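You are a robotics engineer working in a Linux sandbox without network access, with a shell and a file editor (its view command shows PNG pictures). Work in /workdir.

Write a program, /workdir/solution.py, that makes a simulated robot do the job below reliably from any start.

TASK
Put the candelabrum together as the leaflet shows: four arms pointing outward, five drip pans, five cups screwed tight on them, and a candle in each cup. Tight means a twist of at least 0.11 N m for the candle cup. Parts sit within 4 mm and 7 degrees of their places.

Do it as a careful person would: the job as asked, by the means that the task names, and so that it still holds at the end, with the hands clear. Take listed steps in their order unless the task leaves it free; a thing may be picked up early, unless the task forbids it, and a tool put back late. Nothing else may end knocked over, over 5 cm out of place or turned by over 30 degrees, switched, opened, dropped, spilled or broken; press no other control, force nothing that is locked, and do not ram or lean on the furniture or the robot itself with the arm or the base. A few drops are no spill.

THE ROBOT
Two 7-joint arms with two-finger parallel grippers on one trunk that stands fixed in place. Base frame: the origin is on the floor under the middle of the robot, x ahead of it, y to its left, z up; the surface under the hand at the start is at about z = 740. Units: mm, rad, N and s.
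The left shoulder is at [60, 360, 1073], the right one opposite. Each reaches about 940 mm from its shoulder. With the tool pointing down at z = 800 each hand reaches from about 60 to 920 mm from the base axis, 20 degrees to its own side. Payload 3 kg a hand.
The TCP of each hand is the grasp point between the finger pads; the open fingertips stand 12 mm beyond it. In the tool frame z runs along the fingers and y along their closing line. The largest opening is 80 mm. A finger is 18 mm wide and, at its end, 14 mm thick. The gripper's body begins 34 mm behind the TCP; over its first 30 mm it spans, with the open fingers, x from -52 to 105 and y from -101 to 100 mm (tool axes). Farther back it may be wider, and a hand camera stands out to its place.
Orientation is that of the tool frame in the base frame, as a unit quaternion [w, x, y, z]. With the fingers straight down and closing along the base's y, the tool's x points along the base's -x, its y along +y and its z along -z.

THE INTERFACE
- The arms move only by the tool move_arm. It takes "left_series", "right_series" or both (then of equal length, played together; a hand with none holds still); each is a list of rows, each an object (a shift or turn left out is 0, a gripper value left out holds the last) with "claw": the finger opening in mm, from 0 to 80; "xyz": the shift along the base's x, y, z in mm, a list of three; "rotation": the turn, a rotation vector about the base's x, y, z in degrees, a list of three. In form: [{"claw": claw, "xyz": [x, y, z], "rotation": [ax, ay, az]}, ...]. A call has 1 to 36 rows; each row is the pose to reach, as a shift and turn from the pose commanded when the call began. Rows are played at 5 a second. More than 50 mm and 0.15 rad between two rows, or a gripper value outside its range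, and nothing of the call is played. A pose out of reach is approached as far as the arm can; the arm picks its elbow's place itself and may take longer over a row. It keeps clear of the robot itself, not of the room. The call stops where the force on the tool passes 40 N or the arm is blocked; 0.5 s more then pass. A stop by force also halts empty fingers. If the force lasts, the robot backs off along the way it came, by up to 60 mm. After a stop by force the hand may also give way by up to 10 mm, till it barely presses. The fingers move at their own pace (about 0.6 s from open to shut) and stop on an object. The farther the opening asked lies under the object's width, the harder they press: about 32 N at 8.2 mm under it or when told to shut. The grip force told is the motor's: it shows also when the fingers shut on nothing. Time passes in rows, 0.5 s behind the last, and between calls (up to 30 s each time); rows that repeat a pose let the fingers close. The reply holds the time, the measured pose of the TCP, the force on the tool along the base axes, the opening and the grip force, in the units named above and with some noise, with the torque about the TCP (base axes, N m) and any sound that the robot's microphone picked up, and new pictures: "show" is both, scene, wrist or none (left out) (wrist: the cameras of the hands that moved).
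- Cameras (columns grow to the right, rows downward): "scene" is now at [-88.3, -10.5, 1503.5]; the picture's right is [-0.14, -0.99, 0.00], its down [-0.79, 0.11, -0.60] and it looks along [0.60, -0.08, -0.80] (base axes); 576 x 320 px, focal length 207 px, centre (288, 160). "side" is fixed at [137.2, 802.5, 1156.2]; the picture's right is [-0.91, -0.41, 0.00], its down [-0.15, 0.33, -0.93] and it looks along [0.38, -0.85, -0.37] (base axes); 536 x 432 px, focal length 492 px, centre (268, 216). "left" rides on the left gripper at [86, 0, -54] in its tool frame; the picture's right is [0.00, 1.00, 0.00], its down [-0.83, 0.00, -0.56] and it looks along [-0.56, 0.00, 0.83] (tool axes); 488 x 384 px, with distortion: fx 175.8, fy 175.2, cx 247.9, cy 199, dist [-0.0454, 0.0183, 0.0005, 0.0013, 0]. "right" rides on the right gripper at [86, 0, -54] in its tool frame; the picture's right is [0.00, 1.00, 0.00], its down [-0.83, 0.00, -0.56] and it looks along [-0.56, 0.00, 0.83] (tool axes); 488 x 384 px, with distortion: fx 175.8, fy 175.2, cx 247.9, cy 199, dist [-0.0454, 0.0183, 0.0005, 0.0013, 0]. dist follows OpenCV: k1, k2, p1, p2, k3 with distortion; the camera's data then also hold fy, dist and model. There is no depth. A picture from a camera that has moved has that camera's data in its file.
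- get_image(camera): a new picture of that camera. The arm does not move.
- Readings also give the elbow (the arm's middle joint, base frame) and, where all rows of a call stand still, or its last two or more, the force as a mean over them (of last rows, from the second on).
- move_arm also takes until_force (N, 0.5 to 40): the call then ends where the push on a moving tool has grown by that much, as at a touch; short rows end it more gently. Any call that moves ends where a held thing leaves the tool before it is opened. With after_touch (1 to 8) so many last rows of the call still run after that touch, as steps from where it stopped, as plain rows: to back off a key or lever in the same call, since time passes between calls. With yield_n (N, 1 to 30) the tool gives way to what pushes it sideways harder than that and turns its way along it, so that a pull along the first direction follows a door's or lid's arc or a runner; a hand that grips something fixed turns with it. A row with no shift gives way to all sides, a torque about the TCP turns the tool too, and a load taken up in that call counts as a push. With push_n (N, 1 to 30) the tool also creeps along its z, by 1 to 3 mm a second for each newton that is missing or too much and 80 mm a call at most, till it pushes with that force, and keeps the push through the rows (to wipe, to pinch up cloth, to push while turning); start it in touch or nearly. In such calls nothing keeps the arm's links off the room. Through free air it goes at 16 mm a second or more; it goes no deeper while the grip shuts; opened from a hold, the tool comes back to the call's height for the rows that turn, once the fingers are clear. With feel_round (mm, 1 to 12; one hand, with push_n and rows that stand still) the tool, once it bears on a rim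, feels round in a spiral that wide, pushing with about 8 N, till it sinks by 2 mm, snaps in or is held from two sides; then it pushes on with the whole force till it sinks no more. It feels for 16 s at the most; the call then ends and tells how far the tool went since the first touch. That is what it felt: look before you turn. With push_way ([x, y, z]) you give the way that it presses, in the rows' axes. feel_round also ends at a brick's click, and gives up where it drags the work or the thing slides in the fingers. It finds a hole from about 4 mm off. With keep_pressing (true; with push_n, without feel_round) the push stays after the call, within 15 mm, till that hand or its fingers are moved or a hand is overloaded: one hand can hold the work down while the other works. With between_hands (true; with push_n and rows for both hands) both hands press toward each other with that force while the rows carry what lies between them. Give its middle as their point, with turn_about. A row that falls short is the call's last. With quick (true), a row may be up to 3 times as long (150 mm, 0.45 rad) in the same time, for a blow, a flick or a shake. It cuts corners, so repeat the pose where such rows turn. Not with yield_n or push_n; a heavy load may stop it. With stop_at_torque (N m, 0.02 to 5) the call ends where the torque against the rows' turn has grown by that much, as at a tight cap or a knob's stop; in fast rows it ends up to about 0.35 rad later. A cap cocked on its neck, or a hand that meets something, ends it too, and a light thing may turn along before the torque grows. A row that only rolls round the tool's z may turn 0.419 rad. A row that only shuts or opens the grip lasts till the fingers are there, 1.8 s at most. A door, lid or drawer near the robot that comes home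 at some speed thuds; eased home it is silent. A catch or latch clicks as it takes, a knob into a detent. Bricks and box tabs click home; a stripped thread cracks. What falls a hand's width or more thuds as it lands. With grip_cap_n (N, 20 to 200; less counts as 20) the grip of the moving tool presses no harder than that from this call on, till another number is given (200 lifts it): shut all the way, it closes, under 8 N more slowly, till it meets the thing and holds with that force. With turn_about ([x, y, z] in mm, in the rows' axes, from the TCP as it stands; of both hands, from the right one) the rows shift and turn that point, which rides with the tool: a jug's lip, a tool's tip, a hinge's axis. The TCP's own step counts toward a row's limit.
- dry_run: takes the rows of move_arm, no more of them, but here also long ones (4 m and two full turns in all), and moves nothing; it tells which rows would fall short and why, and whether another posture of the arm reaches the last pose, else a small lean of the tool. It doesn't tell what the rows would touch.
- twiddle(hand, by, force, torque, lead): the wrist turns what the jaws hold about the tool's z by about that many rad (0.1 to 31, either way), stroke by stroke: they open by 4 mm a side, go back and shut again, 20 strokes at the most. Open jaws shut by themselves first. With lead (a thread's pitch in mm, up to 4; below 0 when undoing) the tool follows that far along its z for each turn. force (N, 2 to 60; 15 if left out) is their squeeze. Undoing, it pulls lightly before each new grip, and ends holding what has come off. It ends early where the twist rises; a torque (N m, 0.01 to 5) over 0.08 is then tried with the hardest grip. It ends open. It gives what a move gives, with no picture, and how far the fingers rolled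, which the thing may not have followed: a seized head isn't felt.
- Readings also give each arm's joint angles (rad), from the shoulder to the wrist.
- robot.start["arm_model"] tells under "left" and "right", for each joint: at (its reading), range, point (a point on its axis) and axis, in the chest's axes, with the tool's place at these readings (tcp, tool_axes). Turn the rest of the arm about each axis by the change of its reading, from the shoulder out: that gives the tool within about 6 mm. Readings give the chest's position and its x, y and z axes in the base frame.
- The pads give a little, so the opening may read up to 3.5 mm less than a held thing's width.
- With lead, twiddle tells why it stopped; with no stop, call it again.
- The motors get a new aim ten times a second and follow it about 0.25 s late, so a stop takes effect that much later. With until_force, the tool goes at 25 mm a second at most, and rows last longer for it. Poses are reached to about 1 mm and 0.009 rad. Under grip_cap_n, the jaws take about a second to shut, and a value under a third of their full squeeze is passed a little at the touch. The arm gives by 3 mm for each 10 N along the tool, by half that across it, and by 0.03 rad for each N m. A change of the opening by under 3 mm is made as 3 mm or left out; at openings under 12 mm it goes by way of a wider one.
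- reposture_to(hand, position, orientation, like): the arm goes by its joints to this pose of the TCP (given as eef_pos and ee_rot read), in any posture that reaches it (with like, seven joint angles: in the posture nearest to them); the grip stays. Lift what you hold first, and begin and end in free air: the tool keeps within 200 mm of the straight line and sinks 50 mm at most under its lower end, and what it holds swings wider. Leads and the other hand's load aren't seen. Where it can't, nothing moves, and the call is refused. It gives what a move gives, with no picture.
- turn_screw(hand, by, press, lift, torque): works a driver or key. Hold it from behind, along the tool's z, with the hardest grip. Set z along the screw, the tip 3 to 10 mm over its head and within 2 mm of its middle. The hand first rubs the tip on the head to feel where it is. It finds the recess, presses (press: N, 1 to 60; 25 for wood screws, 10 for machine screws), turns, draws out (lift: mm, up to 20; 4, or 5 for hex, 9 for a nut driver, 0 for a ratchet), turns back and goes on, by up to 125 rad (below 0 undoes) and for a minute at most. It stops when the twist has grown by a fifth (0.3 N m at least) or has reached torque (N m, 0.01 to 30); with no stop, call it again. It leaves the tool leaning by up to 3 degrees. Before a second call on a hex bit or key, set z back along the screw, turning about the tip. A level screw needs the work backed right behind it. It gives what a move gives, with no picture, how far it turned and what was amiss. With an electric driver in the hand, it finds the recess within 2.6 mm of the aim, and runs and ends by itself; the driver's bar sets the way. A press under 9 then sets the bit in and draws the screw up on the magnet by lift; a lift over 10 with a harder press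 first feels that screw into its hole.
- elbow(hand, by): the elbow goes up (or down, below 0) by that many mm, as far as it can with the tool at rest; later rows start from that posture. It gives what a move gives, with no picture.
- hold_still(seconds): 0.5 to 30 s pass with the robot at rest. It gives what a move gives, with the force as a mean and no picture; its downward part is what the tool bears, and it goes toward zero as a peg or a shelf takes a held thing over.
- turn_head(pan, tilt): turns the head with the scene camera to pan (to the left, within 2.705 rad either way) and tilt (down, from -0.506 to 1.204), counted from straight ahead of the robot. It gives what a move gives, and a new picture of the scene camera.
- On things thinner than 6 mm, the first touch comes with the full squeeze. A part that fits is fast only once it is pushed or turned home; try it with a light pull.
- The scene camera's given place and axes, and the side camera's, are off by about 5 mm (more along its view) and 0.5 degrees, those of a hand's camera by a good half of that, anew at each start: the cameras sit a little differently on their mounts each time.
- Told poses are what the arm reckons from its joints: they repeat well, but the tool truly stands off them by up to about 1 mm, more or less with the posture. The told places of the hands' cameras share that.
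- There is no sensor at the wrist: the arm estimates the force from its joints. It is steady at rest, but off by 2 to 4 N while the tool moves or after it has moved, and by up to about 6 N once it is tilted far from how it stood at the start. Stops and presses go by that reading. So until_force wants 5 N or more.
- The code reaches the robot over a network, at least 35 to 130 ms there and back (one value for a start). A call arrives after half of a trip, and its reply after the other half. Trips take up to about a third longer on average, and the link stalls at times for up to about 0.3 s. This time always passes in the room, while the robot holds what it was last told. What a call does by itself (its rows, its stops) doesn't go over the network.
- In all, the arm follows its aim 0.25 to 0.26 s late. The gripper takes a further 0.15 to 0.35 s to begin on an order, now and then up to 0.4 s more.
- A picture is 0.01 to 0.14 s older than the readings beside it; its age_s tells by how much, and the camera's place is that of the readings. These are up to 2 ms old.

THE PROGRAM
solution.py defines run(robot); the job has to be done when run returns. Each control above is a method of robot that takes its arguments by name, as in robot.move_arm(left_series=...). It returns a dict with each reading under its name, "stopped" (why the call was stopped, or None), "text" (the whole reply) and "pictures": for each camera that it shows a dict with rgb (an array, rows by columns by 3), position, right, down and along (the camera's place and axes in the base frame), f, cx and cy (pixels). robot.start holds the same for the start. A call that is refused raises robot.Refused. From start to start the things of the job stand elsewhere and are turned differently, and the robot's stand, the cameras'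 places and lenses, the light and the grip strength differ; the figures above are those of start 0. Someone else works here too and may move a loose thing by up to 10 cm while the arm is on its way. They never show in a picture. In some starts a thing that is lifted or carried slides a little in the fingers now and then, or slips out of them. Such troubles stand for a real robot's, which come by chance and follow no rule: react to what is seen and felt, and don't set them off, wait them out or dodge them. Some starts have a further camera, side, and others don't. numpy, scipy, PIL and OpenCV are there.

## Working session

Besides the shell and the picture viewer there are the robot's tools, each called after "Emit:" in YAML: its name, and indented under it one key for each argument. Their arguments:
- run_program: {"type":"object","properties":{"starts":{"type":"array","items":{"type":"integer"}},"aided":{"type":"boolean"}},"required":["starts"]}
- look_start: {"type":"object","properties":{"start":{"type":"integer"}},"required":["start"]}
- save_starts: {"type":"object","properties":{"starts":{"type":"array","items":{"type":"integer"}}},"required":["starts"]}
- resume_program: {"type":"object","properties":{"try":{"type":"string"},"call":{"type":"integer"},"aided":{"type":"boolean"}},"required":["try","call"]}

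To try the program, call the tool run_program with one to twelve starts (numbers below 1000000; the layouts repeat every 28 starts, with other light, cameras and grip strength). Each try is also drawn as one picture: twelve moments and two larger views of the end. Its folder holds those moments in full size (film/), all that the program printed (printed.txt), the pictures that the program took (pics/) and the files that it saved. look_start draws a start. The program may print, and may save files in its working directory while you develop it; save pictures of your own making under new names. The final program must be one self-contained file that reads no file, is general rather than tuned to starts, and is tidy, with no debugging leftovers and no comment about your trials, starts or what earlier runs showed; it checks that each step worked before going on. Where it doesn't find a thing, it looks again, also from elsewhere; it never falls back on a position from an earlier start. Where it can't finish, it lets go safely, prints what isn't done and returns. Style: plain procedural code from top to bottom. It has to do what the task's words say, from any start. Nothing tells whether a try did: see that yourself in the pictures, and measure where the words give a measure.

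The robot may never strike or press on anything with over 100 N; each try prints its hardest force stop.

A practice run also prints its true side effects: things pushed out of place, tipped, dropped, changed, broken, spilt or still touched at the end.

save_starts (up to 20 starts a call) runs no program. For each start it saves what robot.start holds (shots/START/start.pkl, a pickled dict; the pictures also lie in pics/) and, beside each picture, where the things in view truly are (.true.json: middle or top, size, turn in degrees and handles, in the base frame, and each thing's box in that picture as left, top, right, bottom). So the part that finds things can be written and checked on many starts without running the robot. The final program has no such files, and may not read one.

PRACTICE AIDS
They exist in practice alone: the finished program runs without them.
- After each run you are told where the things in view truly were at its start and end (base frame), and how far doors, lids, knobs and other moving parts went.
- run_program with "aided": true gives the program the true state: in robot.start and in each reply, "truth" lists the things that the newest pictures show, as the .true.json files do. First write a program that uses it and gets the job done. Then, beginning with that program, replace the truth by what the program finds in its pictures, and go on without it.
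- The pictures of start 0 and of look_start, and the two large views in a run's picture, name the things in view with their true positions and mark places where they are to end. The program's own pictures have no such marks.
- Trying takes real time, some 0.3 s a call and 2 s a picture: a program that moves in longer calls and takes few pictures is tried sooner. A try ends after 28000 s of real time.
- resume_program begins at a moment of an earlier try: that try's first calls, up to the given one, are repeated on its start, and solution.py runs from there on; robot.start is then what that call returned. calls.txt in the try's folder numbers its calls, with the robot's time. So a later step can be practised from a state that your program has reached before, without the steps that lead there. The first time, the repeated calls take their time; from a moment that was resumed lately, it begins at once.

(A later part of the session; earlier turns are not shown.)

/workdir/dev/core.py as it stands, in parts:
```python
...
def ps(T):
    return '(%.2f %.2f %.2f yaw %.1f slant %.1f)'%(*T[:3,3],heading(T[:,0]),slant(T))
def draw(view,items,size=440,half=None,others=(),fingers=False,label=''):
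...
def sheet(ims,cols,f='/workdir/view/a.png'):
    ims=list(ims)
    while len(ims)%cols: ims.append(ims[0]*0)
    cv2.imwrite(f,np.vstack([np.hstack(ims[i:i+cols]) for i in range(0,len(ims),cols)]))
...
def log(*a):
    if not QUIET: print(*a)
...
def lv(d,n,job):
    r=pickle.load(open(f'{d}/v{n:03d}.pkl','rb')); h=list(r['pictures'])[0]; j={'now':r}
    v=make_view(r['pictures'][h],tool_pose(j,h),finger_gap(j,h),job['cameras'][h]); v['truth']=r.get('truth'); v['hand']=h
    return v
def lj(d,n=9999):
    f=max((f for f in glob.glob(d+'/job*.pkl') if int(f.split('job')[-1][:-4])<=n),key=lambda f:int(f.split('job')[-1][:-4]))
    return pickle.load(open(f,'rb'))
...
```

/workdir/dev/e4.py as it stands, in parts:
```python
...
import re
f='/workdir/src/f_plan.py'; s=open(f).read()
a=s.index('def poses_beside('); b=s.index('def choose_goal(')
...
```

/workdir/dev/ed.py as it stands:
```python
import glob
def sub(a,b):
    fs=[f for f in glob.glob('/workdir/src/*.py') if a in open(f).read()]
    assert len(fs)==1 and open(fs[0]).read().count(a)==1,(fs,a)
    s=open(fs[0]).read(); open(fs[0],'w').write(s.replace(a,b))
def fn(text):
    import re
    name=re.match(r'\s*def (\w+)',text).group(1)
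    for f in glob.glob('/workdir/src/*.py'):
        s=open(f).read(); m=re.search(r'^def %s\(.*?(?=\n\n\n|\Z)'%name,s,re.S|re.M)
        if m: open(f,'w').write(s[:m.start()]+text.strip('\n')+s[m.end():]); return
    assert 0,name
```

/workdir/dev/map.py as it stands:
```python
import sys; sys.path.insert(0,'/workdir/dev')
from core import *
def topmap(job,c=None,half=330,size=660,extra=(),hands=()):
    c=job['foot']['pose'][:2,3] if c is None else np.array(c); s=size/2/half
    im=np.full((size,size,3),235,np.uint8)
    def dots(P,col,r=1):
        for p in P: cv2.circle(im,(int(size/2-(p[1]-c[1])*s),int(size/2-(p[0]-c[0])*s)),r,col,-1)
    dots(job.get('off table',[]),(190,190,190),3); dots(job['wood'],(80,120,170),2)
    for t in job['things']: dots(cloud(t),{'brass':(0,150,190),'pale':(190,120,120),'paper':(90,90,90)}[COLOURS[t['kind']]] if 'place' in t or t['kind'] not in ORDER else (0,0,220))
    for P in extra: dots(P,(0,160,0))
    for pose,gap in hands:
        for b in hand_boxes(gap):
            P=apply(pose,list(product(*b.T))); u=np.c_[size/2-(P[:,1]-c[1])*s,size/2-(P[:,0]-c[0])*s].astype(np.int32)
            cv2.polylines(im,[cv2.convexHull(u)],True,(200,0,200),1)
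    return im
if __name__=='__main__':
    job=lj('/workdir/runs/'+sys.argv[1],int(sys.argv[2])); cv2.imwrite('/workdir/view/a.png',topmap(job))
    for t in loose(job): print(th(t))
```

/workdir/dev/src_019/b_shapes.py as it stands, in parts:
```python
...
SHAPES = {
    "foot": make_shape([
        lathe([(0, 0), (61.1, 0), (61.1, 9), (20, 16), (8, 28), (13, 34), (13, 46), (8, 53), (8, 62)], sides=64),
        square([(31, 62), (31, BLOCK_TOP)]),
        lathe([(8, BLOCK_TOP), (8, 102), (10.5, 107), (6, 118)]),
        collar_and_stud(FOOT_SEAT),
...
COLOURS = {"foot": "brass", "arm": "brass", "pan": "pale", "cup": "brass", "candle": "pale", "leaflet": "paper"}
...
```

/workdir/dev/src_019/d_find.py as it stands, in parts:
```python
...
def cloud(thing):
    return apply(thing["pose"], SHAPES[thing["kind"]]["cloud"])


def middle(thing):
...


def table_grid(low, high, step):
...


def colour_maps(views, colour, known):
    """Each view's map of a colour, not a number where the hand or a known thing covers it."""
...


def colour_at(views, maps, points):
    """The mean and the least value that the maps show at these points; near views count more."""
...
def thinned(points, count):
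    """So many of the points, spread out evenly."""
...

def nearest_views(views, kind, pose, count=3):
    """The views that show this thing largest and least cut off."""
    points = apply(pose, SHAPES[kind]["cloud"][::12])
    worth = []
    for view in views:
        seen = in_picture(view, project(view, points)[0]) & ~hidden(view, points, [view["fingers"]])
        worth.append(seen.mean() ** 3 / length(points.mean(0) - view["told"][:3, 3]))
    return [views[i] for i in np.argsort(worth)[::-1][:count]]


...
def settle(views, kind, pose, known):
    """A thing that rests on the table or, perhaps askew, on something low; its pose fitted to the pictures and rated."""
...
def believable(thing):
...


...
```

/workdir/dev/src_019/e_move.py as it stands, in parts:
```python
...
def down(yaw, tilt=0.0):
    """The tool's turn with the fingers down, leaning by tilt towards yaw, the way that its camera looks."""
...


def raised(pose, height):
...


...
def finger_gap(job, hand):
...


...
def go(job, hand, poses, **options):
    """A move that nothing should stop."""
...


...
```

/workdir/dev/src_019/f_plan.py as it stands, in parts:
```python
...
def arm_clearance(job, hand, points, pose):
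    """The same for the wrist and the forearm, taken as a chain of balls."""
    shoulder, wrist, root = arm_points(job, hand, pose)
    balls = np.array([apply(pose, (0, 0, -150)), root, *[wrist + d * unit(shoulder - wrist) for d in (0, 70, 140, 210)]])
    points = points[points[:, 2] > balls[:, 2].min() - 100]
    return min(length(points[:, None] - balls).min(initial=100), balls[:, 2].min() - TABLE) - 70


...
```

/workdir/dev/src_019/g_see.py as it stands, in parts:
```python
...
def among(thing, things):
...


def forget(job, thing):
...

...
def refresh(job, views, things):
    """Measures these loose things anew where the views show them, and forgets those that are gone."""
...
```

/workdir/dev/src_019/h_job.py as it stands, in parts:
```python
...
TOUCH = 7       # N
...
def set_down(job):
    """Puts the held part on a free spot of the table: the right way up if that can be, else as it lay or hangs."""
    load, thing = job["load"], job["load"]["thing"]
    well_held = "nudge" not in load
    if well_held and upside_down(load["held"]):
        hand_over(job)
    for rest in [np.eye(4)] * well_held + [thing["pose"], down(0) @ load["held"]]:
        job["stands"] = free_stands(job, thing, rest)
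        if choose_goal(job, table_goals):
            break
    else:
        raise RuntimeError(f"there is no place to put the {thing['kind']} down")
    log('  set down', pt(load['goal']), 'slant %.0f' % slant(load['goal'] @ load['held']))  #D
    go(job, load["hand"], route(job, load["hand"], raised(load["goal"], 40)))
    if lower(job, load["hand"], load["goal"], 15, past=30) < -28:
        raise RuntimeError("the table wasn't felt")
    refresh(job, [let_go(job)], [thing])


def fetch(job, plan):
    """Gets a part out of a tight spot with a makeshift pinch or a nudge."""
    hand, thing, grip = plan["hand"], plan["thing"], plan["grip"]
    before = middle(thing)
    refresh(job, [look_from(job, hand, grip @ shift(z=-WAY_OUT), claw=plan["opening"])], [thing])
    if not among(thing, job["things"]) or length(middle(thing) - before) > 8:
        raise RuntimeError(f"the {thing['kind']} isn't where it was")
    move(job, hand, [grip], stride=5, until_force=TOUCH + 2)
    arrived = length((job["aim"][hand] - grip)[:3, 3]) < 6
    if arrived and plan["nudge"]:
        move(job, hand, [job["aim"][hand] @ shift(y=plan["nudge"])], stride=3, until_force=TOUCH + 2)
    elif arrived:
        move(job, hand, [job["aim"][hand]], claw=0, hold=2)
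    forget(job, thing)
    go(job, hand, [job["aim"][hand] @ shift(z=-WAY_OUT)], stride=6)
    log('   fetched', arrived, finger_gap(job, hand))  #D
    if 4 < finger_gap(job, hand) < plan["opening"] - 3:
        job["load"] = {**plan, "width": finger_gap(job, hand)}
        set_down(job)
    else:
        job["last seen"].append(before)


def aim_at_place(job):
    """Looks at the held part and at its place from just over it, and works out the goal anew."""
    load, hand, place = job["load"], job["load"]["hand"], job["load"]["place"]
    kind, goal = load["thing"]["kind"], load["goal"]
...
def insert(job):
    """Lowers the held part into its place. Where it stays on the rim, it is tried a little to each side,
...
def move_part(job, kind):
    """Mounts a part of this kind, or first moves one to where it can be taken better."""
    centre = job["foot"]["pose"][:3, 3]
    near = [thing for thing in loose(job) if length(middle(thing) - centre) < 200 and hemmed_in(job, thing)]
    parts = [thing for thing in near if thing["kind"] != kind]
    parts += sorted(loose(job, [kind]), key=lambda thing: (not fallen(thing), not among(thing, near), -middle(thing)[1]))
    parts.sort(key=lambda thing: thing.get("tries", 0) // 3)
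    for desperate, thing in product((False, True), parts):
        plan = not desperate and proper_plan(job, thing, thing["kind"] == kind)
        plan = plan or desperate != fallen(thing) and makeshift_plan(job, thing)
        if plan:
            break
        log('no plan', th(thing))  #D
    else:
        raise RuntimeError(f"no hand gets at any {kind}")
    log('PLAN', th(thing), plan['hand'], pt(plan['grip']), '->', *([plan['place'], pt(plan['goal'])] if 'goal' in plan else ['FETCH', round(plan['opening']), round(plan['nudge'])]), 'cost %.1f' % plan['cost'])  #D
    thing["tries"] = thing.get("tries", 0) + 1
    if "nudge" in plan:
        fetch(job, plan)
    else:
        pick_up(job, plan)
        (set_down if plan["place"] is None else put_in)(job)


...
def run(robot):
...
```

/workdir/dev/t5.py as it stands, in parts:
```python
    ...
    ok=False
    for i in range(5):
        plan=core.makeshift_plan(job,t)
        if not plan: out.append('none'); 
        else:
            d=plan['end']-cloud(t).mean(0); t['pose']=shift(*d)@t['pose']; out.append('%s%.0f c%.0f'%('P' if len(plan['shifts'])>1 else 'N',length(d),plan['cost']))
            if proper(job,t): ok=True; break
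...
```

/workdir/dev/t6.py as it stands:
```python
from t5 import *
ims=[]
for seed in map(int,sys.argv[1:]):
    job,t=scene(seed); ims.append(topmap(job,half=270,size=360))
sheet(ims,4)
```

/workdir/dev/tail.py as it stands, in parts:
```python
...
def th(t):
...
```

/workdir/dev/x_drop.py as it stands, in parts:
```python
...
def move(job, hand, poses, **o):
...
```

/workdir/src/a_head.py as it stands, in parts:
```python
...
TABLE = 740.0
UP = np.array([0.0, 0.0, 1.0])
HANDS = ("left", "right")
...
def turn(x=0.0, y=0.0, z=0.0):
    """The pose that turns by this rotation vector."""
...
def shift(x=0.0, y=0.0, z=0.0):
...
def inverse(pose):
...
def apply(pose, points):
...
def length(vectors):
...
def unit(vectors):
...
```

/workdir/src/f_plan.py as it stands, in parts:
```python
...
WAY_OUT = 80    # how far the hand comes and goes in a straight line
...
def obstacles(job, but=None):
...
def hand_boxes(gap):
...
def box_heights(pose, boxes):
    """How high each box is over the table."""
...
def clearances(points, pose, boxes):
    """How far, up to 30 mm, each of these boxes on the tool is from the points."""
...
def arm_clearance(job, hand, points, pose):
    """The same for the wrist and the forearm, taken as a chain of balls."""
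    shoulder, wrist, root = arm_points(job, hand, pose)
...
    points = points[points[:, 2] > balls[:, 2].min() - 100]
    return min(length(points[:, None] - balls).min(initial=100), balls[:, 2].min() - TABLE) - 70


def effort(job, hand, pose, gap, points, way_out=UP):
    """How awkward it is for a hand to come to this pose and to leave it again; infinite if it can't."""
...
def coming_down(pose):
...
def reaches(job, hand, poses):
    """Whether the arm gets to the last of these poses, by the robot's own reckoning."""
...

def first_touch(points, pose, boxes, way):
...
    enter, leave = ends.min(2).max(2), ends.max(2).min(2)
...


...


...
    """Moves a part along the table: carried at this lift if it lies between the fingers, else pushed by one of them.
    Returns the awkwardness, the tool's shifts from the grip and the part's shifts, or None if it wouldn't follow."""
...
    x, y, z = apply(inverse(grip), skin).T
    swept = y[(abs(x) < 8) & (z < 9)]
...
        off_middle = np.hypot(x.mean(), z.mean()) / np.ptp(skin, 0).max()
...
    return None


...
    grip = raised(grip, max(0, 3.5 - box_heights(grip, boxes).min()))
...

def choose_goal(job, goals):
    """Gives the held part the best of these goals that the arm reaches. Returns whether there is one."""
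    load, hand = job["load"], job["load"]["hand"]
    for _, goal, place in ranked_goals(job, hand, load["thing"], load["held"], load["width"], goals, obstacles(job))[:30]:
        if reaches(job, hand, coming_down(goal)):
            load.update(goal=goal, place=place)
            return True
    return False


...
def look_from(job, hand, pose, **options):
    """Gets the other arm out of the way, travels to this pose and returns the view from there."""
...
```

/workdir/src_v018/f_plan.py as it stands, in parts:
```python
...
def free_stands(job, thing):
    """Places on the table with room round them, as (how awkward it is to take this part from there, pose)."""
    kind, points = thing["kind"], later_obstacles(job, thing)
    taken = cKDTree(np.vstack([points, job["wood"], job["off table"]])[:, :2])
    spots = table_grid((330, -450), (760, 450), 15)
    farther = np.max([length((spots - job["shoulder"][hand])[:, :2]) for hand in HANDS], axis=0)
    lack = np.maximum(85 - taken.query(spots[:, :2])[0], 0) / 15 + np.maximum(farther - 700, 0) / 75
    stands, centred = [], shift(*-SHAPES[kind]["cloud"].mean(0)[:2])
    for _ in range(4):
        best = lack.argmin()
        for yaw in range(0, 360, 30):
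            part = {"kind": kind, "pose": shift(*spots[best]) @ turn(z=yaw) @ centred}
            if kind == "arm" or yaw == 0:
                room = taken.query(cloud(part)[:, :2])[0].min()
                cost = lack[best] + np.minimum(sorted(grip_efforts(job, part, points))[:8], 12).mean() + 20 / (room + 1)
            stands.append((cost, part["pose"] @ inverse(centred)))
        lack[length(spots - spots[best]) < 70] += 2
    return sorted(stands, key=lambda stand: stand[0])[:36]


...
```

```bash
cd /workdir/dev && cat > e5.py <<'E'
from ed import *
f='/workdir/src/f_plan.py'; s=open(f).read()
a=s.index('def first_touch('); b=s.index('def choose_goal(')
s=s[:a]+'''def first_touch(points, pose, boxes, way):
    """For each point, how far these boxes on the tool go along a way till they meet it."""
    ends = (apply(inverse(pose), points)[:, None, None] - boxes) / (unit(way) @ pose[:3, :3] + 1e-9)
    enter, leave = ends.min(2).max(2), ends.max(2).min(2)
    return np.where((0 < enter) & (enter < leave), enter, np.inf).min(1)


def free_step(scene, pose, boxes, step):
    """As much of this step as the hand can go without coming close to another thing."""
    ends = np.sort(boxes, 1) + [[-2.5], [2.5]]
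    return unit(step) * first_touch(scene["others"][::3], pose, ends, step).min(initial=length(step))


def pinch_or_nudge(scene, grip, boxes, way, lift):
    """Moves a part along the table: carried at this lift if it lies between the fingers, else pushed by one of them.
    Returns the awkwardness, the tool's shifts from the grip and the part's shifts, or None if it wouldn't follow."""
    skin = scene["skin"]
    x, y, z = apply(inverse(grip), skin).T
    swept = y[(abs(x) < 8) & (z < 9)]
    if len(swept) > 14 and abs(swept).max() < boxes[0, 0, 1]:
        up = free_step(scene, grip, boxes, lift * UP)
        over = up + free_step(scene, shift(*up) @ grip, boxes, way)
        sink = max(0, min(skin[:, 2].min() - TABLE, box_heights(grip, boxes).min() - 3.5))
        shifts = np.array([up, over, over + free_step(scene, shift(*over) @ grip, boxes, -up - sink * UP)])
        off_middle = np.hypot(x.mean(), z.mean()) / np.ptp(skin, 0).max()
        return np.ptp(swept) / 10 + abs(swept.mean()) / 4 + 15 * off_middle, shifts, shifts - swept.mean() * grip[:3, 1]
    gaps = first_touch(skin, grip, boxes[[0, 2]] - [0 * UP, 3 * UP], way)
    if gaps.min() < 25 and abs(unit((skin.mean(0) - skin[gaps.argmin()])[:2]) @ unit(way[:2])) > 0.8:
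        step = free_step(scene, grip, boxes, unit(way) * min(length(way), 70))
        if length(step) > gaps.min() + 4:
            return 12, np.array([step]), np.array([step - gaps.min() * unit(way)])
    return None


def makeshift_moves(job, scene, values, bound):
    """The pinches or nudges from the grip with these values that touch nothing else and cost less than the bound."""
    x, y, z, yaw, lean, tilt, finger, course, far, lift = values
    opening = min(abs(finger), 80)
    boxes, aside = hand_boxes(opening), np.copysign(opening / 2 + 7.5, finger)
    grip = shift(x, y, z) @ turn(z=yaw) @ turn(x=lean) @ down(0, tilt) @ shift(0, aside, -8)
    grip = raised(grip, max(0, 3.5 - box_heights(grip, boxes).min()))
    if clearances(scene["close"], grip, boxes).min() < 3:
        return
    for angle in course + np.arange(0, 360, 45):
        moves = pinch_or_nudge(scene, grip, boxes, apply(turn(z=angle), (far, 0, 0)), lift)
        if not moves:
            continue
        cost, shifts, follows = moves
        end = scene["skin"].mean(0) + follows[-1]
        cost += 14 * np.log1p(np.exp(-length(scene["taken"] - end[:2]) / 40).sum()) + length(end[:2] - (550, 0)) / 30
        for hand in HANDS if cost < bound else ():
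            strain = sum(effort(job, hand, pose, opening, scene[near], -grip[:3, 2])
                         + effort(job, hand, pose @ shift(z=-WAY_OUT), opening, scene[near])
                         for pose, near in ((grip, "all"), (shift(*shifts[-1]) @ grip, "others")))
            if strain < np.inf:
                passed = np.linspace([0 * UP, *follows[:-1]], follows, 6)[1:].reshape(-1, 3)
                room = scene["solid"].query(scene["skin"][::4, None] + passed, distance_upper_bound=15)[0].min(0)
                yield {"cost": cost + strain / 6 + (40 / (room + 1)).mean(), "hand": hand, "grip": grip,
                       "opening": opening, "shifts": shifts, "end": end, "values": values}


def makeshift_plan(job, thing):
    """For a part that no proper grip gets at: a pinch or a nudge that takes it to where there is more room, or None.
    Random ones are tried, and the best of them are varied."""
    random, centre, skin = job["random"], middle(thing), cloud(thing)
    others, points = (cut[length(cut - centre) < 400] for cut in (obstacles(job, thing), obstacles(job)))
    solid = cKDTree(np.vstack([others, job["wood"] * (1, 1, 0) + TABLE * UP, job["off table"]]))
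    scene = {"skin": skin, "others": others, "all": points, "close": points[length(points - centre) < 190][::6],
             "solid": solid, "taken": np.unique(solid.data[:, :2].round(-1), axis=0)}
    low = np.r_[skin.min(0) - (22, 22, 0), 0, -12, -55, -110, 0, 10, 1]
    high = np.r_[skin.max(0) + (22, 22, 0), 360, 12, 35, 110, 360, 160, 25]
    plans, varied = [], 0
    for _ in range(150000):
        values = random.uniform(low, high)
        if plans and random.random() < 0.1:
            step = 0.1 * random.random() * (high - low) * random.normal(size=len(low))
            values, varied = np.clip(random.choice(plans)["values"] + step, low, high), varied + 1
        bound = plans[-1]["cost"] - 2 if len(plans) == 20 else np.inf
        plans = sorted([*plans, *makeshift_moves(job, scene, values, bound)], key=lambda plan: plan["cost"])[:20]
        if varied > 1500:
            break
    reached = (plan for plan in plans if reaches(job, plan["hand"], coming_down(plan["grip"])))
    return next(({**plan, "thing": thing} for plan in reached), None)


'''+s[b:]
open(f,'w').write(s)
sub('''    balls = np.array([apply(pose, (0, 0, -150)), root, *[wrist + d * unit(shoulder - wrist) for d in (0, 70, 140, 210)]])
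''','''    forearm = unit(shoulder + 200 * UP - wrist)
    balls = np.array([apply(pose, (0, 0, -150)), root, *[wrist + way * forearm for way in (0, 70, 140, 210)]])
''')
E
python3 e5.py; python3 - <<'E'
s=open('t5.py').read()
s=s.replace("t['pose']=shift(*plan['ps'][-1])@t['pose']","d=plan['end']-cloud(t).mean(0); t['pose']=shift(*d)@t['pose']").replace("length(plan['shifts'][-1])","length(d)").replace('range(4):\n        plan','range(5):\n        plan')
open('t5.py','w').write(s)
E
export OMP_NUM_THREADS=1; (timeout 570 python3 t5.py 4,5,6,13,3 > /tmp/a.txt 2>&1 &); timeout 570 python3 t5.py 41,50,52,59,57 > /tmp/b.txt 2>&1; sleep 3; cat /tmp/a.txt /tmp/b.txt
```

```text
4 cup [ 92. -65.] sl0 ['N19 c74', 'none'] FAIL 92s
5 cup [-49. -70.] sl0 ['N13 c77', 'N26 c73', 'P152 c62'] OK 206s
6 pan [-44. -86.] sl180 ['N26 c72', 'N19 c72', 'N4 c71', 'N26 c68', 'N35 c68'] FAIL 160s
```

```bash
cat /tmp/a.txt; echo; cat /tmp/b.txt; ps aux | grep t5.py | head; uptime
```

```text
4 cup [ 92. -65.] sl0 ['N19 c74', 'none'] FAIL 92s
5 cup [-49. -70.] sl0 ['N13 c77', 'N26 c73', 'P152 c62'] OK 206s
6 pan [-44. -86.] sl180 ['N26 c72', 'N19 c72', 'N4 c71', 'N26 c68', 'N35 c68'] FAIL 160s

agent     2862  0.0  0.0   4320  2588 ?        S    16:43   0:00 grep t5.py
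 16:43:13 up  1:01,  0 users,  load average: 0.10, 0.80, 1.19
```

```bash
cd /workdir/dev && cat > e6.py <<'E'
from ed import *
fn('''
def first_touch(points, pose, boxes, step):
    """How far these boxes on the tool get with a step till they meet one of the points, and that point or None."""
    local, step = apply(inverse(pose), points), step @ pose[:3, :3] + 1e-9
    low, high = boxes.min((0, 1)) + np.minimum(step, 0), boxes.max((0, 1)) + np.maximum(step, 0)
    near = ((local > low) & (local < high)).all(1)
    ends = (local[near].T[:, None, None] - boxes.T[..., None]) / step[:, None, None, None]
    enter, leave = ends.min(1).max(0), ends.max(1).min(0)
    share = np.where((0 < enter) & (enter < leave), enter, 1).min(0)
    return (share.min(), points[near][share.argmin()]) if (share < 1).any() else (1, None)
''')
fn('''
def free_step(scene, pose, boxes, step):
    """As much of this step as the hand can go without coming close to another thing."""
    return step * first_touch(scene["others"], pose, np.sort(boxes, 1) + [[-2.5], [2.5]], step)[0]
''')
sub('''    gaps = first_touch(skin, grip, boxes[[0, 2]] - [0 * UP, 3 * UP], way)
    if gaps.min() < 25 and abs(unit((skin.mean(0) - skin[gaps.argmin()])[:2]) @ unit(way[:2])) > 0.8:
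        step = free_step(scene, grip, boxes, unit(way) * min(length(way), 70))
        if length(step) > gaps.min() + 4:
            return 12, np.array([step]), np.array([step - gaps.min() * unit(way)])
''','''    share, touched = first_touch(skin, grip, boxes[[0, 2]] - [0 * UP, 3 * UP], 25 * unit(way))
    if share < 1 and abs(unit((skin.mean(0) - touched)[:2]) @ unit(way[:2])) > 0.8:
        step = free_step(scene, grip, boxes, unit(way) * min(length(way), 70))
        if length(step) > 25 * share + 4:
            return 12, np.array([step]), np.array([step - 25 * share * unit(way)])
''')
sub('''    others, points = (cut[length(cut - centre) < 400] for cut in (obstacles(job, thing), obstacles(job)))
''','''    others, points = (cut[length(cut - centre) < 400][::3] for cut in (obstacles(job, thing), obstacles(job)))
''')
sub("< 190][::6]","< 190][::2]")
E
python3 e6.py; cat > t8.py <<'E'
from t5 import *
import cProfile,pstats
job,t=scene(int(sys.argv[1]))
cProfile.run('p=core.makeshift_plan(job,t)','/tmp/prof'); pstats.Stats('/tmp/prof').sort_stats('cumtime').print_stats('src',14); print(p and p['cost'])
E
export OMP_NUM_THREADS=1; (timeout 280 python3 t8.py 41 > /tmp/a.txt 2>&1 &);  timeout 280 python3 t8.py 6 | cut -c1-130; sleep 30; cut -c1-130 /tmp/a.txt
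```

```text
Sun Jan  3 16:44:05 2027    /tmp/prof

         5711601 function calls (5711593 primitive calls) in 14.620 seconds

   Ordered by: cumulative time
   List reduced from 166 to 32 due to restriction <'src'>
   List reduced from 32 to 14 due to restriction <14>

   ncalls  tottime  percall  cumtime  percall filename:lineno(function)
        1    0.364    0.364   14.620   14.620 /workdir/src/f_plan.py:268(makeshift_plan)
    21561    0.407    0.000   13.951    0.001 /workdir/src/f_plan.py:241(makeshift_moves)
    30473    2.855    0.000    7.872    0.000 /workdir/src/f_plan.py:31(clearances)
     3198    0.015    0.000    3.124    0.001 /workdir/src/f_plan.py:258(<genexpr>)
     4264    0.220    0.000    3.100    0.001 /workdir/src/f_plan.py:48(effort)
    67803    0.063    0.000    3.074    0.000 /workdir/src/a_head.py:44(length)
    12152    0.204    0.000    2.219    0.000 /workdir/src/f_plan.py:220(pinch_or_nudge)
    13299    0.576    0.000    1.553    0.000 /workdir/src/f_plan.py:204(first_touch)
    97412    0.243    0.000    1.008    0.000 /workdir/src/a_head.py:23(turn)
   101962    0.778    0.000    0.807    0.000 /workdir/src/a_head.py:40(apply)
     1147    0.012    0.000    0.708    0.001 /workdir/src/f_plan.py:215(free_step)
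    55924    0.045    0.000    0.702    0.000 /workdir/src/a_head.py:36(inverse)
     2002    0.217    0.000    0.526    0.000 /workdir/src/f_plan.py:39(arm_clearance)
    25579    0.178    0.000    0.521    0.000 /workdir/src/f_plan.py:26(box_heights)


71.6269933607649
Sun Jan  3 16:44:18 2027    /tmp/prof

         6515779 function calls (6515771 primitive calls) in 27.021 seconds

   Ordered by: cumulative time
   List reduced from 169 to 32 due to restriction <'src'>
   List reduced from 32 to 14 due to restriction <14>

   ncalls  tottime  percall  cumtime  percall filename:lineno(function)
        1    0.379    0.379   27.021   27.021 /workdir/src/f_plan.py:268(makeshift_plan)
    15458    0.661    0.000   26.341    0.002 /workdir/src/f_plan.py:241(makeshift_moves)
    18200    0.497    0.000   17.648    0.001 /workdir/src/f_plan.py:220(pinch_or_nudge)
    33800    4.923    0.000   15.478    0.000 /workdir/src/f_plan.py:204(first_touch)
    22992    0.144    0.000   14.933    0.001 /workdir/src/f_plan.py:215(free_step)
    18182    1.869    0.000    5.091    0.000 /workdir/src/f_plan.py:31(clearances)
    54848    0.063    0.000    2.566    0.000 /workdir/src/a_head.py:44(length)
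   113473    1.105    0.000    1.138    0.000 /workdir/src/a_head.py:40(apply)
    70182    0.060    0.000    0.965    0.000 /workdir/src/a_head.py:36(inverse)
    79512    0.223    0.000    0.936    0.000 /workdir/src/a_head.py:23(turn)
      438    0.003    0.000    0.919    0.002 /workdir/src/f_plan.py:258(<genexpr>)
      584    0.060    0.000    0.914    0.002 /workdir/src/f_plan.py:48(effort)
    23304    0.181    0.000    0.541    0.000 /workdir/src/f_plan.py:26(box_heights)
    15328    0.034    0.000    0.315    0.000 /workdir/src/e_move.py:6(down)


57.04062152733577
```

```bash
cd /workdir/dev && python3 - <<'E'
s=open('t5.py').read()
s=s.replace("plan['cost']))","plan['cost'])+str((middle(t)-job['foot']['pose'][:3,3])[:2].round().astype(int)))")
open('t5.py','w').write(s)
E
export OMP_NUM_THREADS=1; (nohup python3 t5.py 6,13,3,50,52,59,57,41,*range\(60,80\) > /tmp/a.txt 2>&1 &); (nohup python3 t5.py range\(80,112\) > /tmp/b.txt 2>&1 &); sleep 570; cat /tmp/a.txt /tmp/b.txt
```

```text
Traceback (most recent call last):
  File "/workdir/dev/t5.py", line 28, in <module>
    for seed in eval(sys.argv[1]):
                ~~~~^^^^^^^^^^^^^
  File "<string>", line 1
    6,13,3,50,52,59,57,41,*range(60,80)
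                          ^
SyntaxError: invalid syntax
80 candle [ -94. -111.] sl90 ['P114 c42[ -24 -201]'] OK 22s
81 arm [-111.   -2.] sl79 ['P154 c43[ -99 -155]'] OK 22s
82 cup [15. 92.] sl90 ['P99 c58[ 98 147]', 'P160 c28[193 276]'] OK 52s
83 cup [ 80. -68.] sl0 ['N5 c75[ 80 -63]', 'N27 c71[105 -54]', 'P22 c67[127 -57]', 'P19 c61[142 -68]', 'P111 c53[ 130 -178]'] OK 184s
84 cup [-54. -73.] sl90 ['N4 c76[-54 -69]', 'N4 c76[-57 -66]', 'N29 c72[-84 -55]', 'P57 c69[-90   1]', 'P122 c62[-90 123]'] FAIL 132s
86 candle [-56.  85.] sl90 ['N67 c69[  7 109]', 'P123 c53[117 162]'] OK 44s
88 cup [44. 84.] sl0 ['P129 c53[117 189]'] OK 18s
89 candle [  23. -131.] sl90 ['P103 c41[ -31 -218]'] OK 27s
92 pan [-99.  50.] sl0 ['N59 c61[-155   31]'] OK 14s
93 candle [107. -19.] sl90 ['P41 c56[146  -6]', 'P160 c48[ 132 -165]'] OK 49s
```

```bash
cd /workdir/dev; export OMP_NUM_THREADS=1; (nohup python3 t5.py '[6,13,3,50,52,59,57,41]' > /tmp/a.txt 2>&1 &); cat /tmp/b.txt | tail -n +11; grep -n "SEARCH\|found" /workdir/runs/01[3-6]*/log.txt | grep -v "^[^ ]*\[2[0-9] " | cut -c14-150 | head -30
```

```text
95 pan [ 77. 124.] sl180 ['P77 c51[131 178]'] OK 17s
97 arm [ -63. -151.] sl79 ['P100 c40[  27 -194]', 'P37 c42[  -9 -183]', 'P16 c44[   5 -192]', 'P21 c40[  25 -186]', 'P10 c44[  15 -188]'] FAIL 83s
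98 pan [-85.  64.] sl0 ['N26 c69[-106   48]', 'P45 c60[-148   32]'] OK 38s
99 candle [-28. 118.] sl90 ['P166 c44[115 203]'] OK 28s
101 pan [ 68. -73.] sl180 ['N31 c72[ 99 -70]', 'N14 c70[113 -66]', 'N4 c70[109 -64]', 'N4 c72[106 -66]', 'N6 c72[102 -62]'] FAIL 127s
102 pan [ 95. -77.] sl0 ['N61 c54[152 -58]'] OK 14s
104 cup [ -10. -105.] sl90 ['P155 c43[ 101 -213]'] OK 20s
/013_start0/log.txt:45:[61 150] SEARCH {'pan': 1} [array([394.26, 360.9 , 746.6 ])]
/013_start0/log.txt:46:[64 162]    found pan(385.6 309.9 740.7 yaw 0.0 sl 0.0) m0.68 c0.96
/013_start0/log.txt:126:[144 440] SEARCH {'cup': 1} [array([ 416.82, -178.51,  862.59])]
/013_start0/log.txt:127:[147 453] SEARCH {'cup': 1} []
/013_start2/log.txt:28:[34 101] SEARCH {'cup': 1} [array([830.8, -64.3, 791.1])]
/013_start2/log.txt:33:[39 110] SEARCH {'cup': 1} []
/013_start2/log.txt:34:[49 138]    found cup(854.4 -53.3 739.1 yaw 0.0 sl 0.0) m0.59 c0.88
/013_start2/log.txt:67:[104 235] SEARCH {'cup': 1} [array([ 570.2, -246.8,  829.7])]
/013_start2/log.txt:68:[107 249]    found cup(561.0 -260.9 755.5 yaw -152.7 sl 85.8) m0.47 c0.60
/013_start2/log.txt:127:[162 525] SEARCH {'cup': 1} [array([ 481.1, -184.8,  796.8])]
/013_start2/log.txt:128:[165 538]    found cup(479.1 -184.8 740.7 yaw 0.0 sl 0.0) m0.73 c0.88
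/014_start3/log.txt:56:[72 156] SEARCH {'cup': 1} [array([ 662.8 , -272.98,  756.44])]
/014_start3/log.txt:57:[75 168]    found cup(629.1 -325.2 738.7 yaw 0.0 sl 0.0) m0.81 c0.94
/014_start4/log.txt:39:[48 119] SEARCH {'pan': 1} [array([612.5, 142.9, 847.8])]
/014_start4/log.txt:40:[51 132]    found pan(639.9 198.8 740.1 yaw 0.0 sl 0.0) m0.60 c0.96
/015_start5/log.txt:247:[301 714] SEARCH {'cup': 1} [array([ 434.78, -149.77,  759.17])]
/015_start5/log.txt:248:[304 726]    found cup(450.4 -150.4 739.8 yaw 0.0 sl 0.0) m0.77 c0.87
/015_start6/log.txt:88:[129 258] SEARCH {'pan': 1} [array([407.43,  -0.03, 746.24])]
/015_start6/log.txt:89:[132 271]    found pan(407.2 -0.2 740.4 yaw 0.0 sl 0.0) m0.63 c0.95
/015_start6/log.txt:103:[151 307] SEARCH {'pan': 1} [array([688.41, 383.06, 746.3 ])]
/015_start6/log.txt:104:[154 321]    found pan(609.9 431.5 740.5 yaw 0.0 sl 0.0) m0.81 c0.95
/015_start7/log.txt:173:[232 490] SEARCH {'cup': 1} [array([ 480.51, -179.35,  766.48])]
/015_start7/log.txt:174:[235 505]    found cup(482.8 -156.2 762.6 yaw 90.8 sl 93.6) m0.49 c0.79
/015_start7/log.txt:187:[248 536] SEARCH {'cup': 1} [array([ 479.7, -179.7,  794.6])]
/015_start7/log.txt:188:[251 548]    found cup(504.2 -259.2 762.9 yaw -122.2 sl 92.5) m0.43 c0.59
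/016_start0/log.txt:315:[443 1496] SEARCH {'pan': 2} [array([ 494.61, -100.38,  742.44])]
/016_start0/log.txt:316:[447 1517]    found pan(615.7 90.1 740.0 yaw 0.0 sl 0.0) m0.54 c0.82
/016_start0/log.txt:317:[447 1517] SEARCH {'pan': 1} []
/016_start0/log.txt:344:[484 1616] SEARCH {'pan': 1} []
/016_start0/log.txt:345:[495 1654] TROUBLE no pan was found
```

```bash
cd /workdir/dev; cat /tmp/a.txt; python3 t6.py 97 101 84 6
```

```text
(no output)
```

View /workdir/view/a.png

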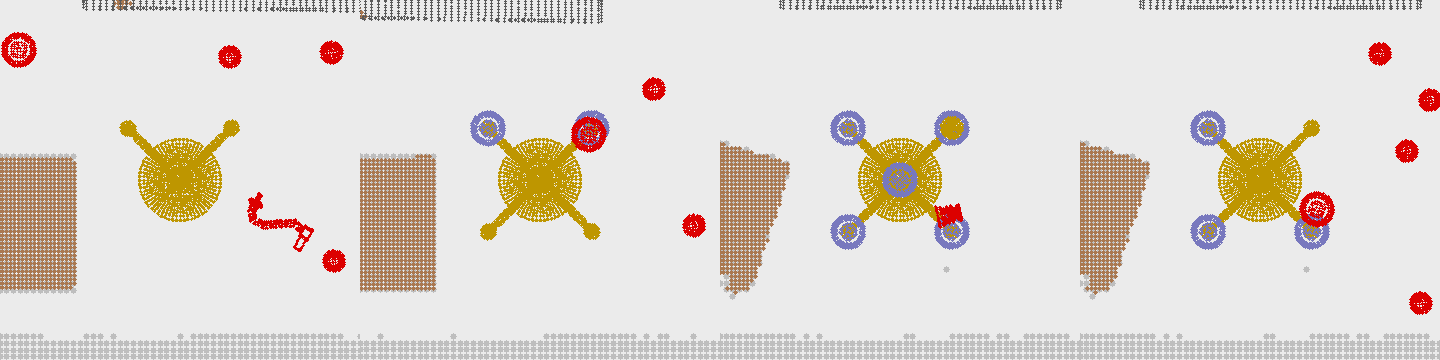

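```bash
cd /workdir/dev; cat /tmp/a.txt; pkill -f t5.py; cat > e7.py <<'E'
from ed import *
sub('''        cost += 14 * np.log1p(np.exp(-length(scene["taken"] - end[:2]) / 40).sum()) + length(end[:2] - (550, 0)) / 30
''','''        crowd = np.exp(-length(scene["taken"] - end[:2]) / 40).sum()
        cost += 14 * np.log1p(crowd) + length(end[:2] - (550, 0)) / 30 + 80 / (length(follows[-1]) + 2)
''')
sub('''"opening": opening, "shifts": shifts, "end": end, "values": values}''','''"opening": opening, "pinch": len(shifts) > 1, "shifts": shifts, "end": end, "values": values}''')
fn('''
def fetch(job, plan):
    """Gets a part out of a tight spot with a makeshift pinch or a nudge. One in the open is carried off."""
    hand, thing, grip, opening = plan["hand"], plan["thing"], plan["grip"], plan["opening"]
    before, in_the_open = middle(thing), cKDTree(obstacles(job, thing)[:, :2]).query(cloud(thing)[:, :2])[0].min() > 15
    refresh(job, [look_from(job, hand, grip @ shift(z=-WAY_OUT), claw=opening)], [thing])
    if not among(thing, job["things"]) or length(middle(thing) - before) > 8:
        raise RuntimeError(f"the {thing['kind']} isn't where it was")
    forget(job, thing)
    job["last seen"].append(plan["end"])
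    move(job, hand, [grip], stride=5, until_force=TOUCH + 2)
    if length((job["aim"][hand] - grip)[:3, 3]) < 6:
        if plan["pinch"]:
            go(job, hand, [job["aim"][hand]], claw=0, hold=2)
        log('   fetching', finger_gap(job, hand), job['now'][hand + '_wrist_force'])  #D
        if plan["pinch"] and in_the_open and finger_gap(job, hand) > 4:
            held = inverse(grip) @ thing["pose"]
            held[1, 3] -= apply(inverse(grip), plan["end"] - plan["shifts"][-1])[1]
            job["load"] = {**plan, "held": held, "width": finger_gap(job, hand)}
            go(job, hand, [raised(grip, 40)], stride=6)
            return set_down(job)
        move(job, hand, [shift(*step) @ grip for step in plan["shifts"]], stride=5, until_force=TOUCH + 2)
        log('   fetched', finger_gap(job, hand), 'short by', (job['aim'][hand] - grip)[:3, 3] - plan['shifts'][-1])  #D
    go(job, hand, [job["aim"][hand]], claw=opening, hold=2)
    go(job, hand, [job["aim"][hand] @ shift(z=-WAY_OUT)], stride=6)
''')
sub('''well_held = "nudge" not in load''','''well_held = "pinch" not in load''')
sub('''    if "nudge" in plan:
''','''    if "pinch" in plan:
''')
sub("round(plan['nudge'])","plan['pinch'], plan['shifts'].round().tolist()")
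E
python3 e7.py; grep -n "centring\|swept.mean" ../src/*.py
```

```text
../src/f_plan.py:232:        return np.ptp(swept) / 10 + abs(swept.mean()) / 4 + 15 * off_middle, shifts, shifts - swept.mean() * grip[:3, 1]
```

```bash
cd /workdir/dev; cat > e8.py <<'E'
from ed import *
sub('''            held = inverse(grip) @ thing["pose"]
            held[1, 3] -= apply(inverse(grip), plan["end"] - plan["shifts"][-1])[1]
''','''            held = inverse(grip) @ shift(*plan["centring"]) @ thing["pose"]
''')
sub('''"hand": hand, "grip": grip,
                       "opening": opening, "pinch": len(shifts) > 1, "shifts": shifts, "end": end, "values": values}''','''"hand": hand, "grip": grip,
                       "opening": opening, "pinch": len(shifts) > 1, "centring": follows[0] - shifts[0],
                       "shifts": shifts, "end": end, "values": values}''')
sub('''def nearest_views(''','''def tumbled(views, maps, kind, spots, count):
    """Rough poses of a part that may lie anyhow, as against the foot: random ones, bred till the colours agree."""
    random, skin = np.random.default_rng(0), SHAPES[kind]["cloud"]
    centre = skin.mean(0)
    around = random.uniform(skin.min(0) - 9, skin.max(0) + 9, (8000, 3))
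    around = around[abs(cKDTree(skin).query(around)[0] - 7) < 1]
    around = around[length(around[:, :2]) > {"pan": 24, "cup": 14, "candle": 10}.get(kind, 0)]
    probes = np.vstack([thinned(SHAPES[kind]["core"], 30), thinned(around, 40)]) - centre
    maps = [np.nan_to_num(values, nan=0.4) for values in maps]
    space = [layer[colour_at(views, maps, layer)[0] > 0.7] for layer in (spots + z * UP for z in range(5, 140, 6))]
    space, poses = np.vstack(space), []
    while len(poses) < count and len(space) > 4:
        turns = Rotation.from_quat(random.normal(size=(3000, 4)))
        places = random.choice(space, 3000) - turns.apply(random.choice(probes[:30], 3000))
        for spread in (1, 1, 0.8, 0.6, 0.4, 0.3, 0.2, 0.1, 0):
            points = places[:, None] + probes @ turns.inv().as_matrix()
            mean, least = colour_at(views, maps, points)
            scores = (mean - (points[..., 2] < TABLE))[:, :30].mean(1) - least[:, 30:].mean(1)
            parents = np.repeat(np.argsort(-scores)[:50], 16)
            noise = spread * random.random((800, 1)) * random.normal(size=(800, 6))
            turns, places = Rotation.from_rotvec(0.6 * noise[:, :3]) * turns[parents], places[parents] + 9 * noise[:, 3:]
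        poses.append(shift(*places[0]) @ turn(*turns[0].as_rotvec(degrees=True)) @ shift(*-centre))
        if len(poses) % 3 == 0:
            space = space[length(space - places[0]) > 50]
    return poses


def nearest_views(''')
E
python3 e8.py; cat > t9.py <<'E'
import sys; sys.path.insert(0,'/workdir/dev')
from core import *
def case(d,ns,kind,at,drop=True):
    d='/workdir/runs/'+d; job=lj(d,max(ns)+30 if max(ns)<26 else min(ns)); views=[lv(d,n,job) for n in ns]
    known=[t for t in job['things'] if length(middle(t)[:2]-at)>30 or 'place' in t]
    t0=time.time(); maps=colour_maps(views,COLOURS[kind],known)
    P=tumbled(views,maps,kind,table_grid(np.array(at)-220,np.array(at)+220,4),6); t1=time.time()
    ims=[]; R=[]
    for p in P:
        t=settle(views,kind,p,[o for o in known if length(middle(o)-p[:3,3])<220]); R.append(t); print('  ',ps(p),'->',th(t),believable(t))
    t=max(R,key=lambda t:t['met']+t['match']); print(d[-12:],'%.1fs %.1fs'%(t1-t0,time.time()-t1))
    return [draw(v,[(kind,t['pose'])],size=240) for v in nearest_views(views,kind,t['pose'])]
def vs(d,a,b): return [n for n in range(a,b+1) if os.path.exists(f'/workdir/runs/{d}/v{n:03d}.pkl')]
if __name__=='__main__':
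  ims=[]
  for d,a,b,kind,at in [('013_start2',105,107,'cup',(561,-260)),('015_start7',233,235,'cup',(482,-156)),('014_start4',49,51,'pan',(640,199)),('016_start0',1,24,'arm',(640,-180)),('016_start0',1,24,'arm',(360,-255)),('016_start0',1,24,'candle',(435,-468))]:
    ims+=case(d,vs(d,a,b)[:9],kind,at)
  sheet(ims,6)
E
OMP_NUM_THREADS=1 timeout 550 python3 t9.py
```

```text
   (542.7 -263.5 780.7 yaw 177.6 sl 177.3) -> cup(542.1 -268.9 775.8 yaw 177.5 sl 176.9) m0.39 c0.57 True
   (543.5 -262.7 778.9 yaw 27.2 sl 169.7) -> cup(546.9 -264.3 784.7 yaw 26.7 sl 168.8) m0.39 c0.65 True
   (540.6 -263.2 780.6 yaw -130.0 sl 176.2) -> cup(542.4 -267.8 780.4 yaw -130.0 sl 176.2) m0.35 c0.61 True
s/013_start2 0.8s 3.1s
   (482.3 -180.7 796.8 yaw 105.6 sl 169.9) -> cup(480.2 -179.2 796.7 yaw 105.6 sl 169.9) m0.37 c0.61 True
   (479.1 -174.2 797.2 yaw -159.9 sl 171.2) -> cup(479.4 -178.3 797.1 yaw -159.9 sl 171.2) m0.38 c0.68 True
   (483.9 -179.3 796.2 yaw -70.7 sl 170.9) -> cup(491.3 -172.5 796.2 yaw -70.7 sl 170.9) m0.42 c0.40 False
   (565.7 -166.4 778.4 yaw -85.6 sl 156.3) -> cup(567.1 -166.2 776.8 yaw -88.3 sl 153.8) m0.35 c0.47 True
   (564.7 -166.2 780.1 yaw -82.9 sl 155.6) -> cup(562.1 -166.1 780.1 yaw -82.9 sl 155.6) m0.30 c0.47 True
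   (567.2 -162.9 775.2 yaw -66.1 sl 165.6) -> cup(567.2 -165.7 775.1 yaw -66.1 sl 165.6) m0.32 c0.44 False
s/015_start7 1.5s 5.0s
   (642.2 200.5 744.8 yaw 95.0 sl 23.7) -> pan(642.1 200.0 744.6 yaw 95.0 sl 23.7) m0.54 c0.88 True
   (639.5 199.0 747.5 yaw -130.9 sl 18.1) -> pan(639.4 200.1 747.2 yaw -130.9 sl 18.1) m0.52 c0.87 True
   (640.3 200.2 747.6 yaw -101.5 sl 17.9) -> pan(641.7 198.3 747.2 yaw -101.5 sl 17.9) m0.50 c0.87 True
   (638.2 194.5 771.6 yaw 151.6 sl 34.0) -> pan(637.2 199.5 747.3 yaw 163.8 sl 26.4) m0.47 c0.88 True
   (638.9 197.4 754.2 yaw 40.4 sl 26.1) -> pan(640.3 201.0 753.9 yaw 40.4 sl 26.1) m0.42 c0.83 True
   (639.3 198.4 751.1 yaw 162.9 sl 27.7) -> pan(640.4 200.8 750.7 yaw 162.9 sl 27.7) m0.47 c0.85 True
s/014_start4 1.5s 3.1s
   (603.1 -166.0 744.4 yaw -19.7 sl 4.0) -> arm(601.1 -165.3 744.0 yaw -18.9 sl 4.0) m0.48 c0.79 True
   (602.2 -166.5 745.9 yaw -18.1 sl 6.9) -> arm(601.5 -167.3 742.1 yaw -18.7 sl 1.6) m0.52 c0.81 True
   (602.6 -167.0 744.3 yaw -18.9 sl 3.4) -> arm(601.0 -165.9 743.9 yaw -18.9 sl 3.4) m0.48 c0.79 True
   (602.4 -168.3 742.0 yaw -20.1 sl 4.8) -> arm(601.5 -167.5 742.0 yaw -18.8 sl 1.5) m0.52 c0.81 True
   (601.1 -168.0 745.0 yaw -19.1 sl 5.3) -> arm(601.4 -167.3 742.2 yaw -18.8 sl 1.6) m0.52 c0.81 True
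   (686.0 -195.6 782.5 yaw 161.3 sl 179.6) -> arm(682.2 -196.2 782.4 yaw 159.2 sl 179.6) m0.33 c0.67 True
s/016_start0 4.1s 4.8s
   (373.7 -304.5 775.6 yaw 93.8 sl 165.3) -> arm(370.9 -306.7 775.6 yaw 90.4 sl 165.3) m0.31 c0.61 True
   (360.8 -210.9 748.3 yaw -85.0 sl 13.8) -> arm(362.3 -212.7 742.0 yaw -87.0 sl 2.9) m0.51 c0.76 True
   (360.6 -213.0 745.2 yaw -84.0 sl 10.4) -> arm(362.5 -212.8 741.9 yaw -86.7 sl 2.1) m0.51 c0.77 True
   (372.6 -213.8 788.3 yaw -82.4 sl 155.7) -> arm(370.2 -212.3 795.5 yaw -84.4 sl 160.3) m0.38 c0.49 True
   (362.1 -304.3 746.9 yaw 94.7 sl 23.1) -> arm(373.3 -213.7 744.1 yaw -87.0 sl 16.0) m0.40 c0.55 True
   (370.0 -211.9 787.0 yaw -83.8 sl 163.4) -> arm(366.1 -210.2 786.8 yaw -81.0 sl 163.4) m0.32 c0.55 True
s/016_start0 4.1s 8.3s
   (434.9 -459.7 856.2 yaw -129.1 sl 174.7) -> candle(441.6 -474.4 859.6 yaw -130.1 sl 165.5) m0.39 c0.51 True
   (436.7 -465.2 855.1 yaw 89.6 sl 177.7) -> candle(439.5 -471.4 849.1 yaw 89.6 sl 173.4) m0.47 c0.66 True
   (430.5 -464.5 760.0 yaw -0.0 sl 5.8) -> candle(428.2 -468.1 748.2 yaw 0.2 sl 6.2) m0.53 c0.81 True
   (658.6 -662.6 892.6 yaw -178.4 sl 143.4) -> candle(653.9 -665.5 892.6 yaw -178.4 sl 143.4) m0.30 c0.32 False
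   (707.7 -684.7 859.1 yaw -102.0 sl 71.0) -> candle(709.3 -686.5 860.0 yaw -102.0 sl 71.9) m0.25 c0.41 False
   (613.9 -699.5 834.0 yaw -117.7 sl 51.7) -> candle(617.3 -702.2 834.1 yaw -117.7 sl 51.7) m0.26 c0.42 False
s/016_start0 4.1s 2.0s
```

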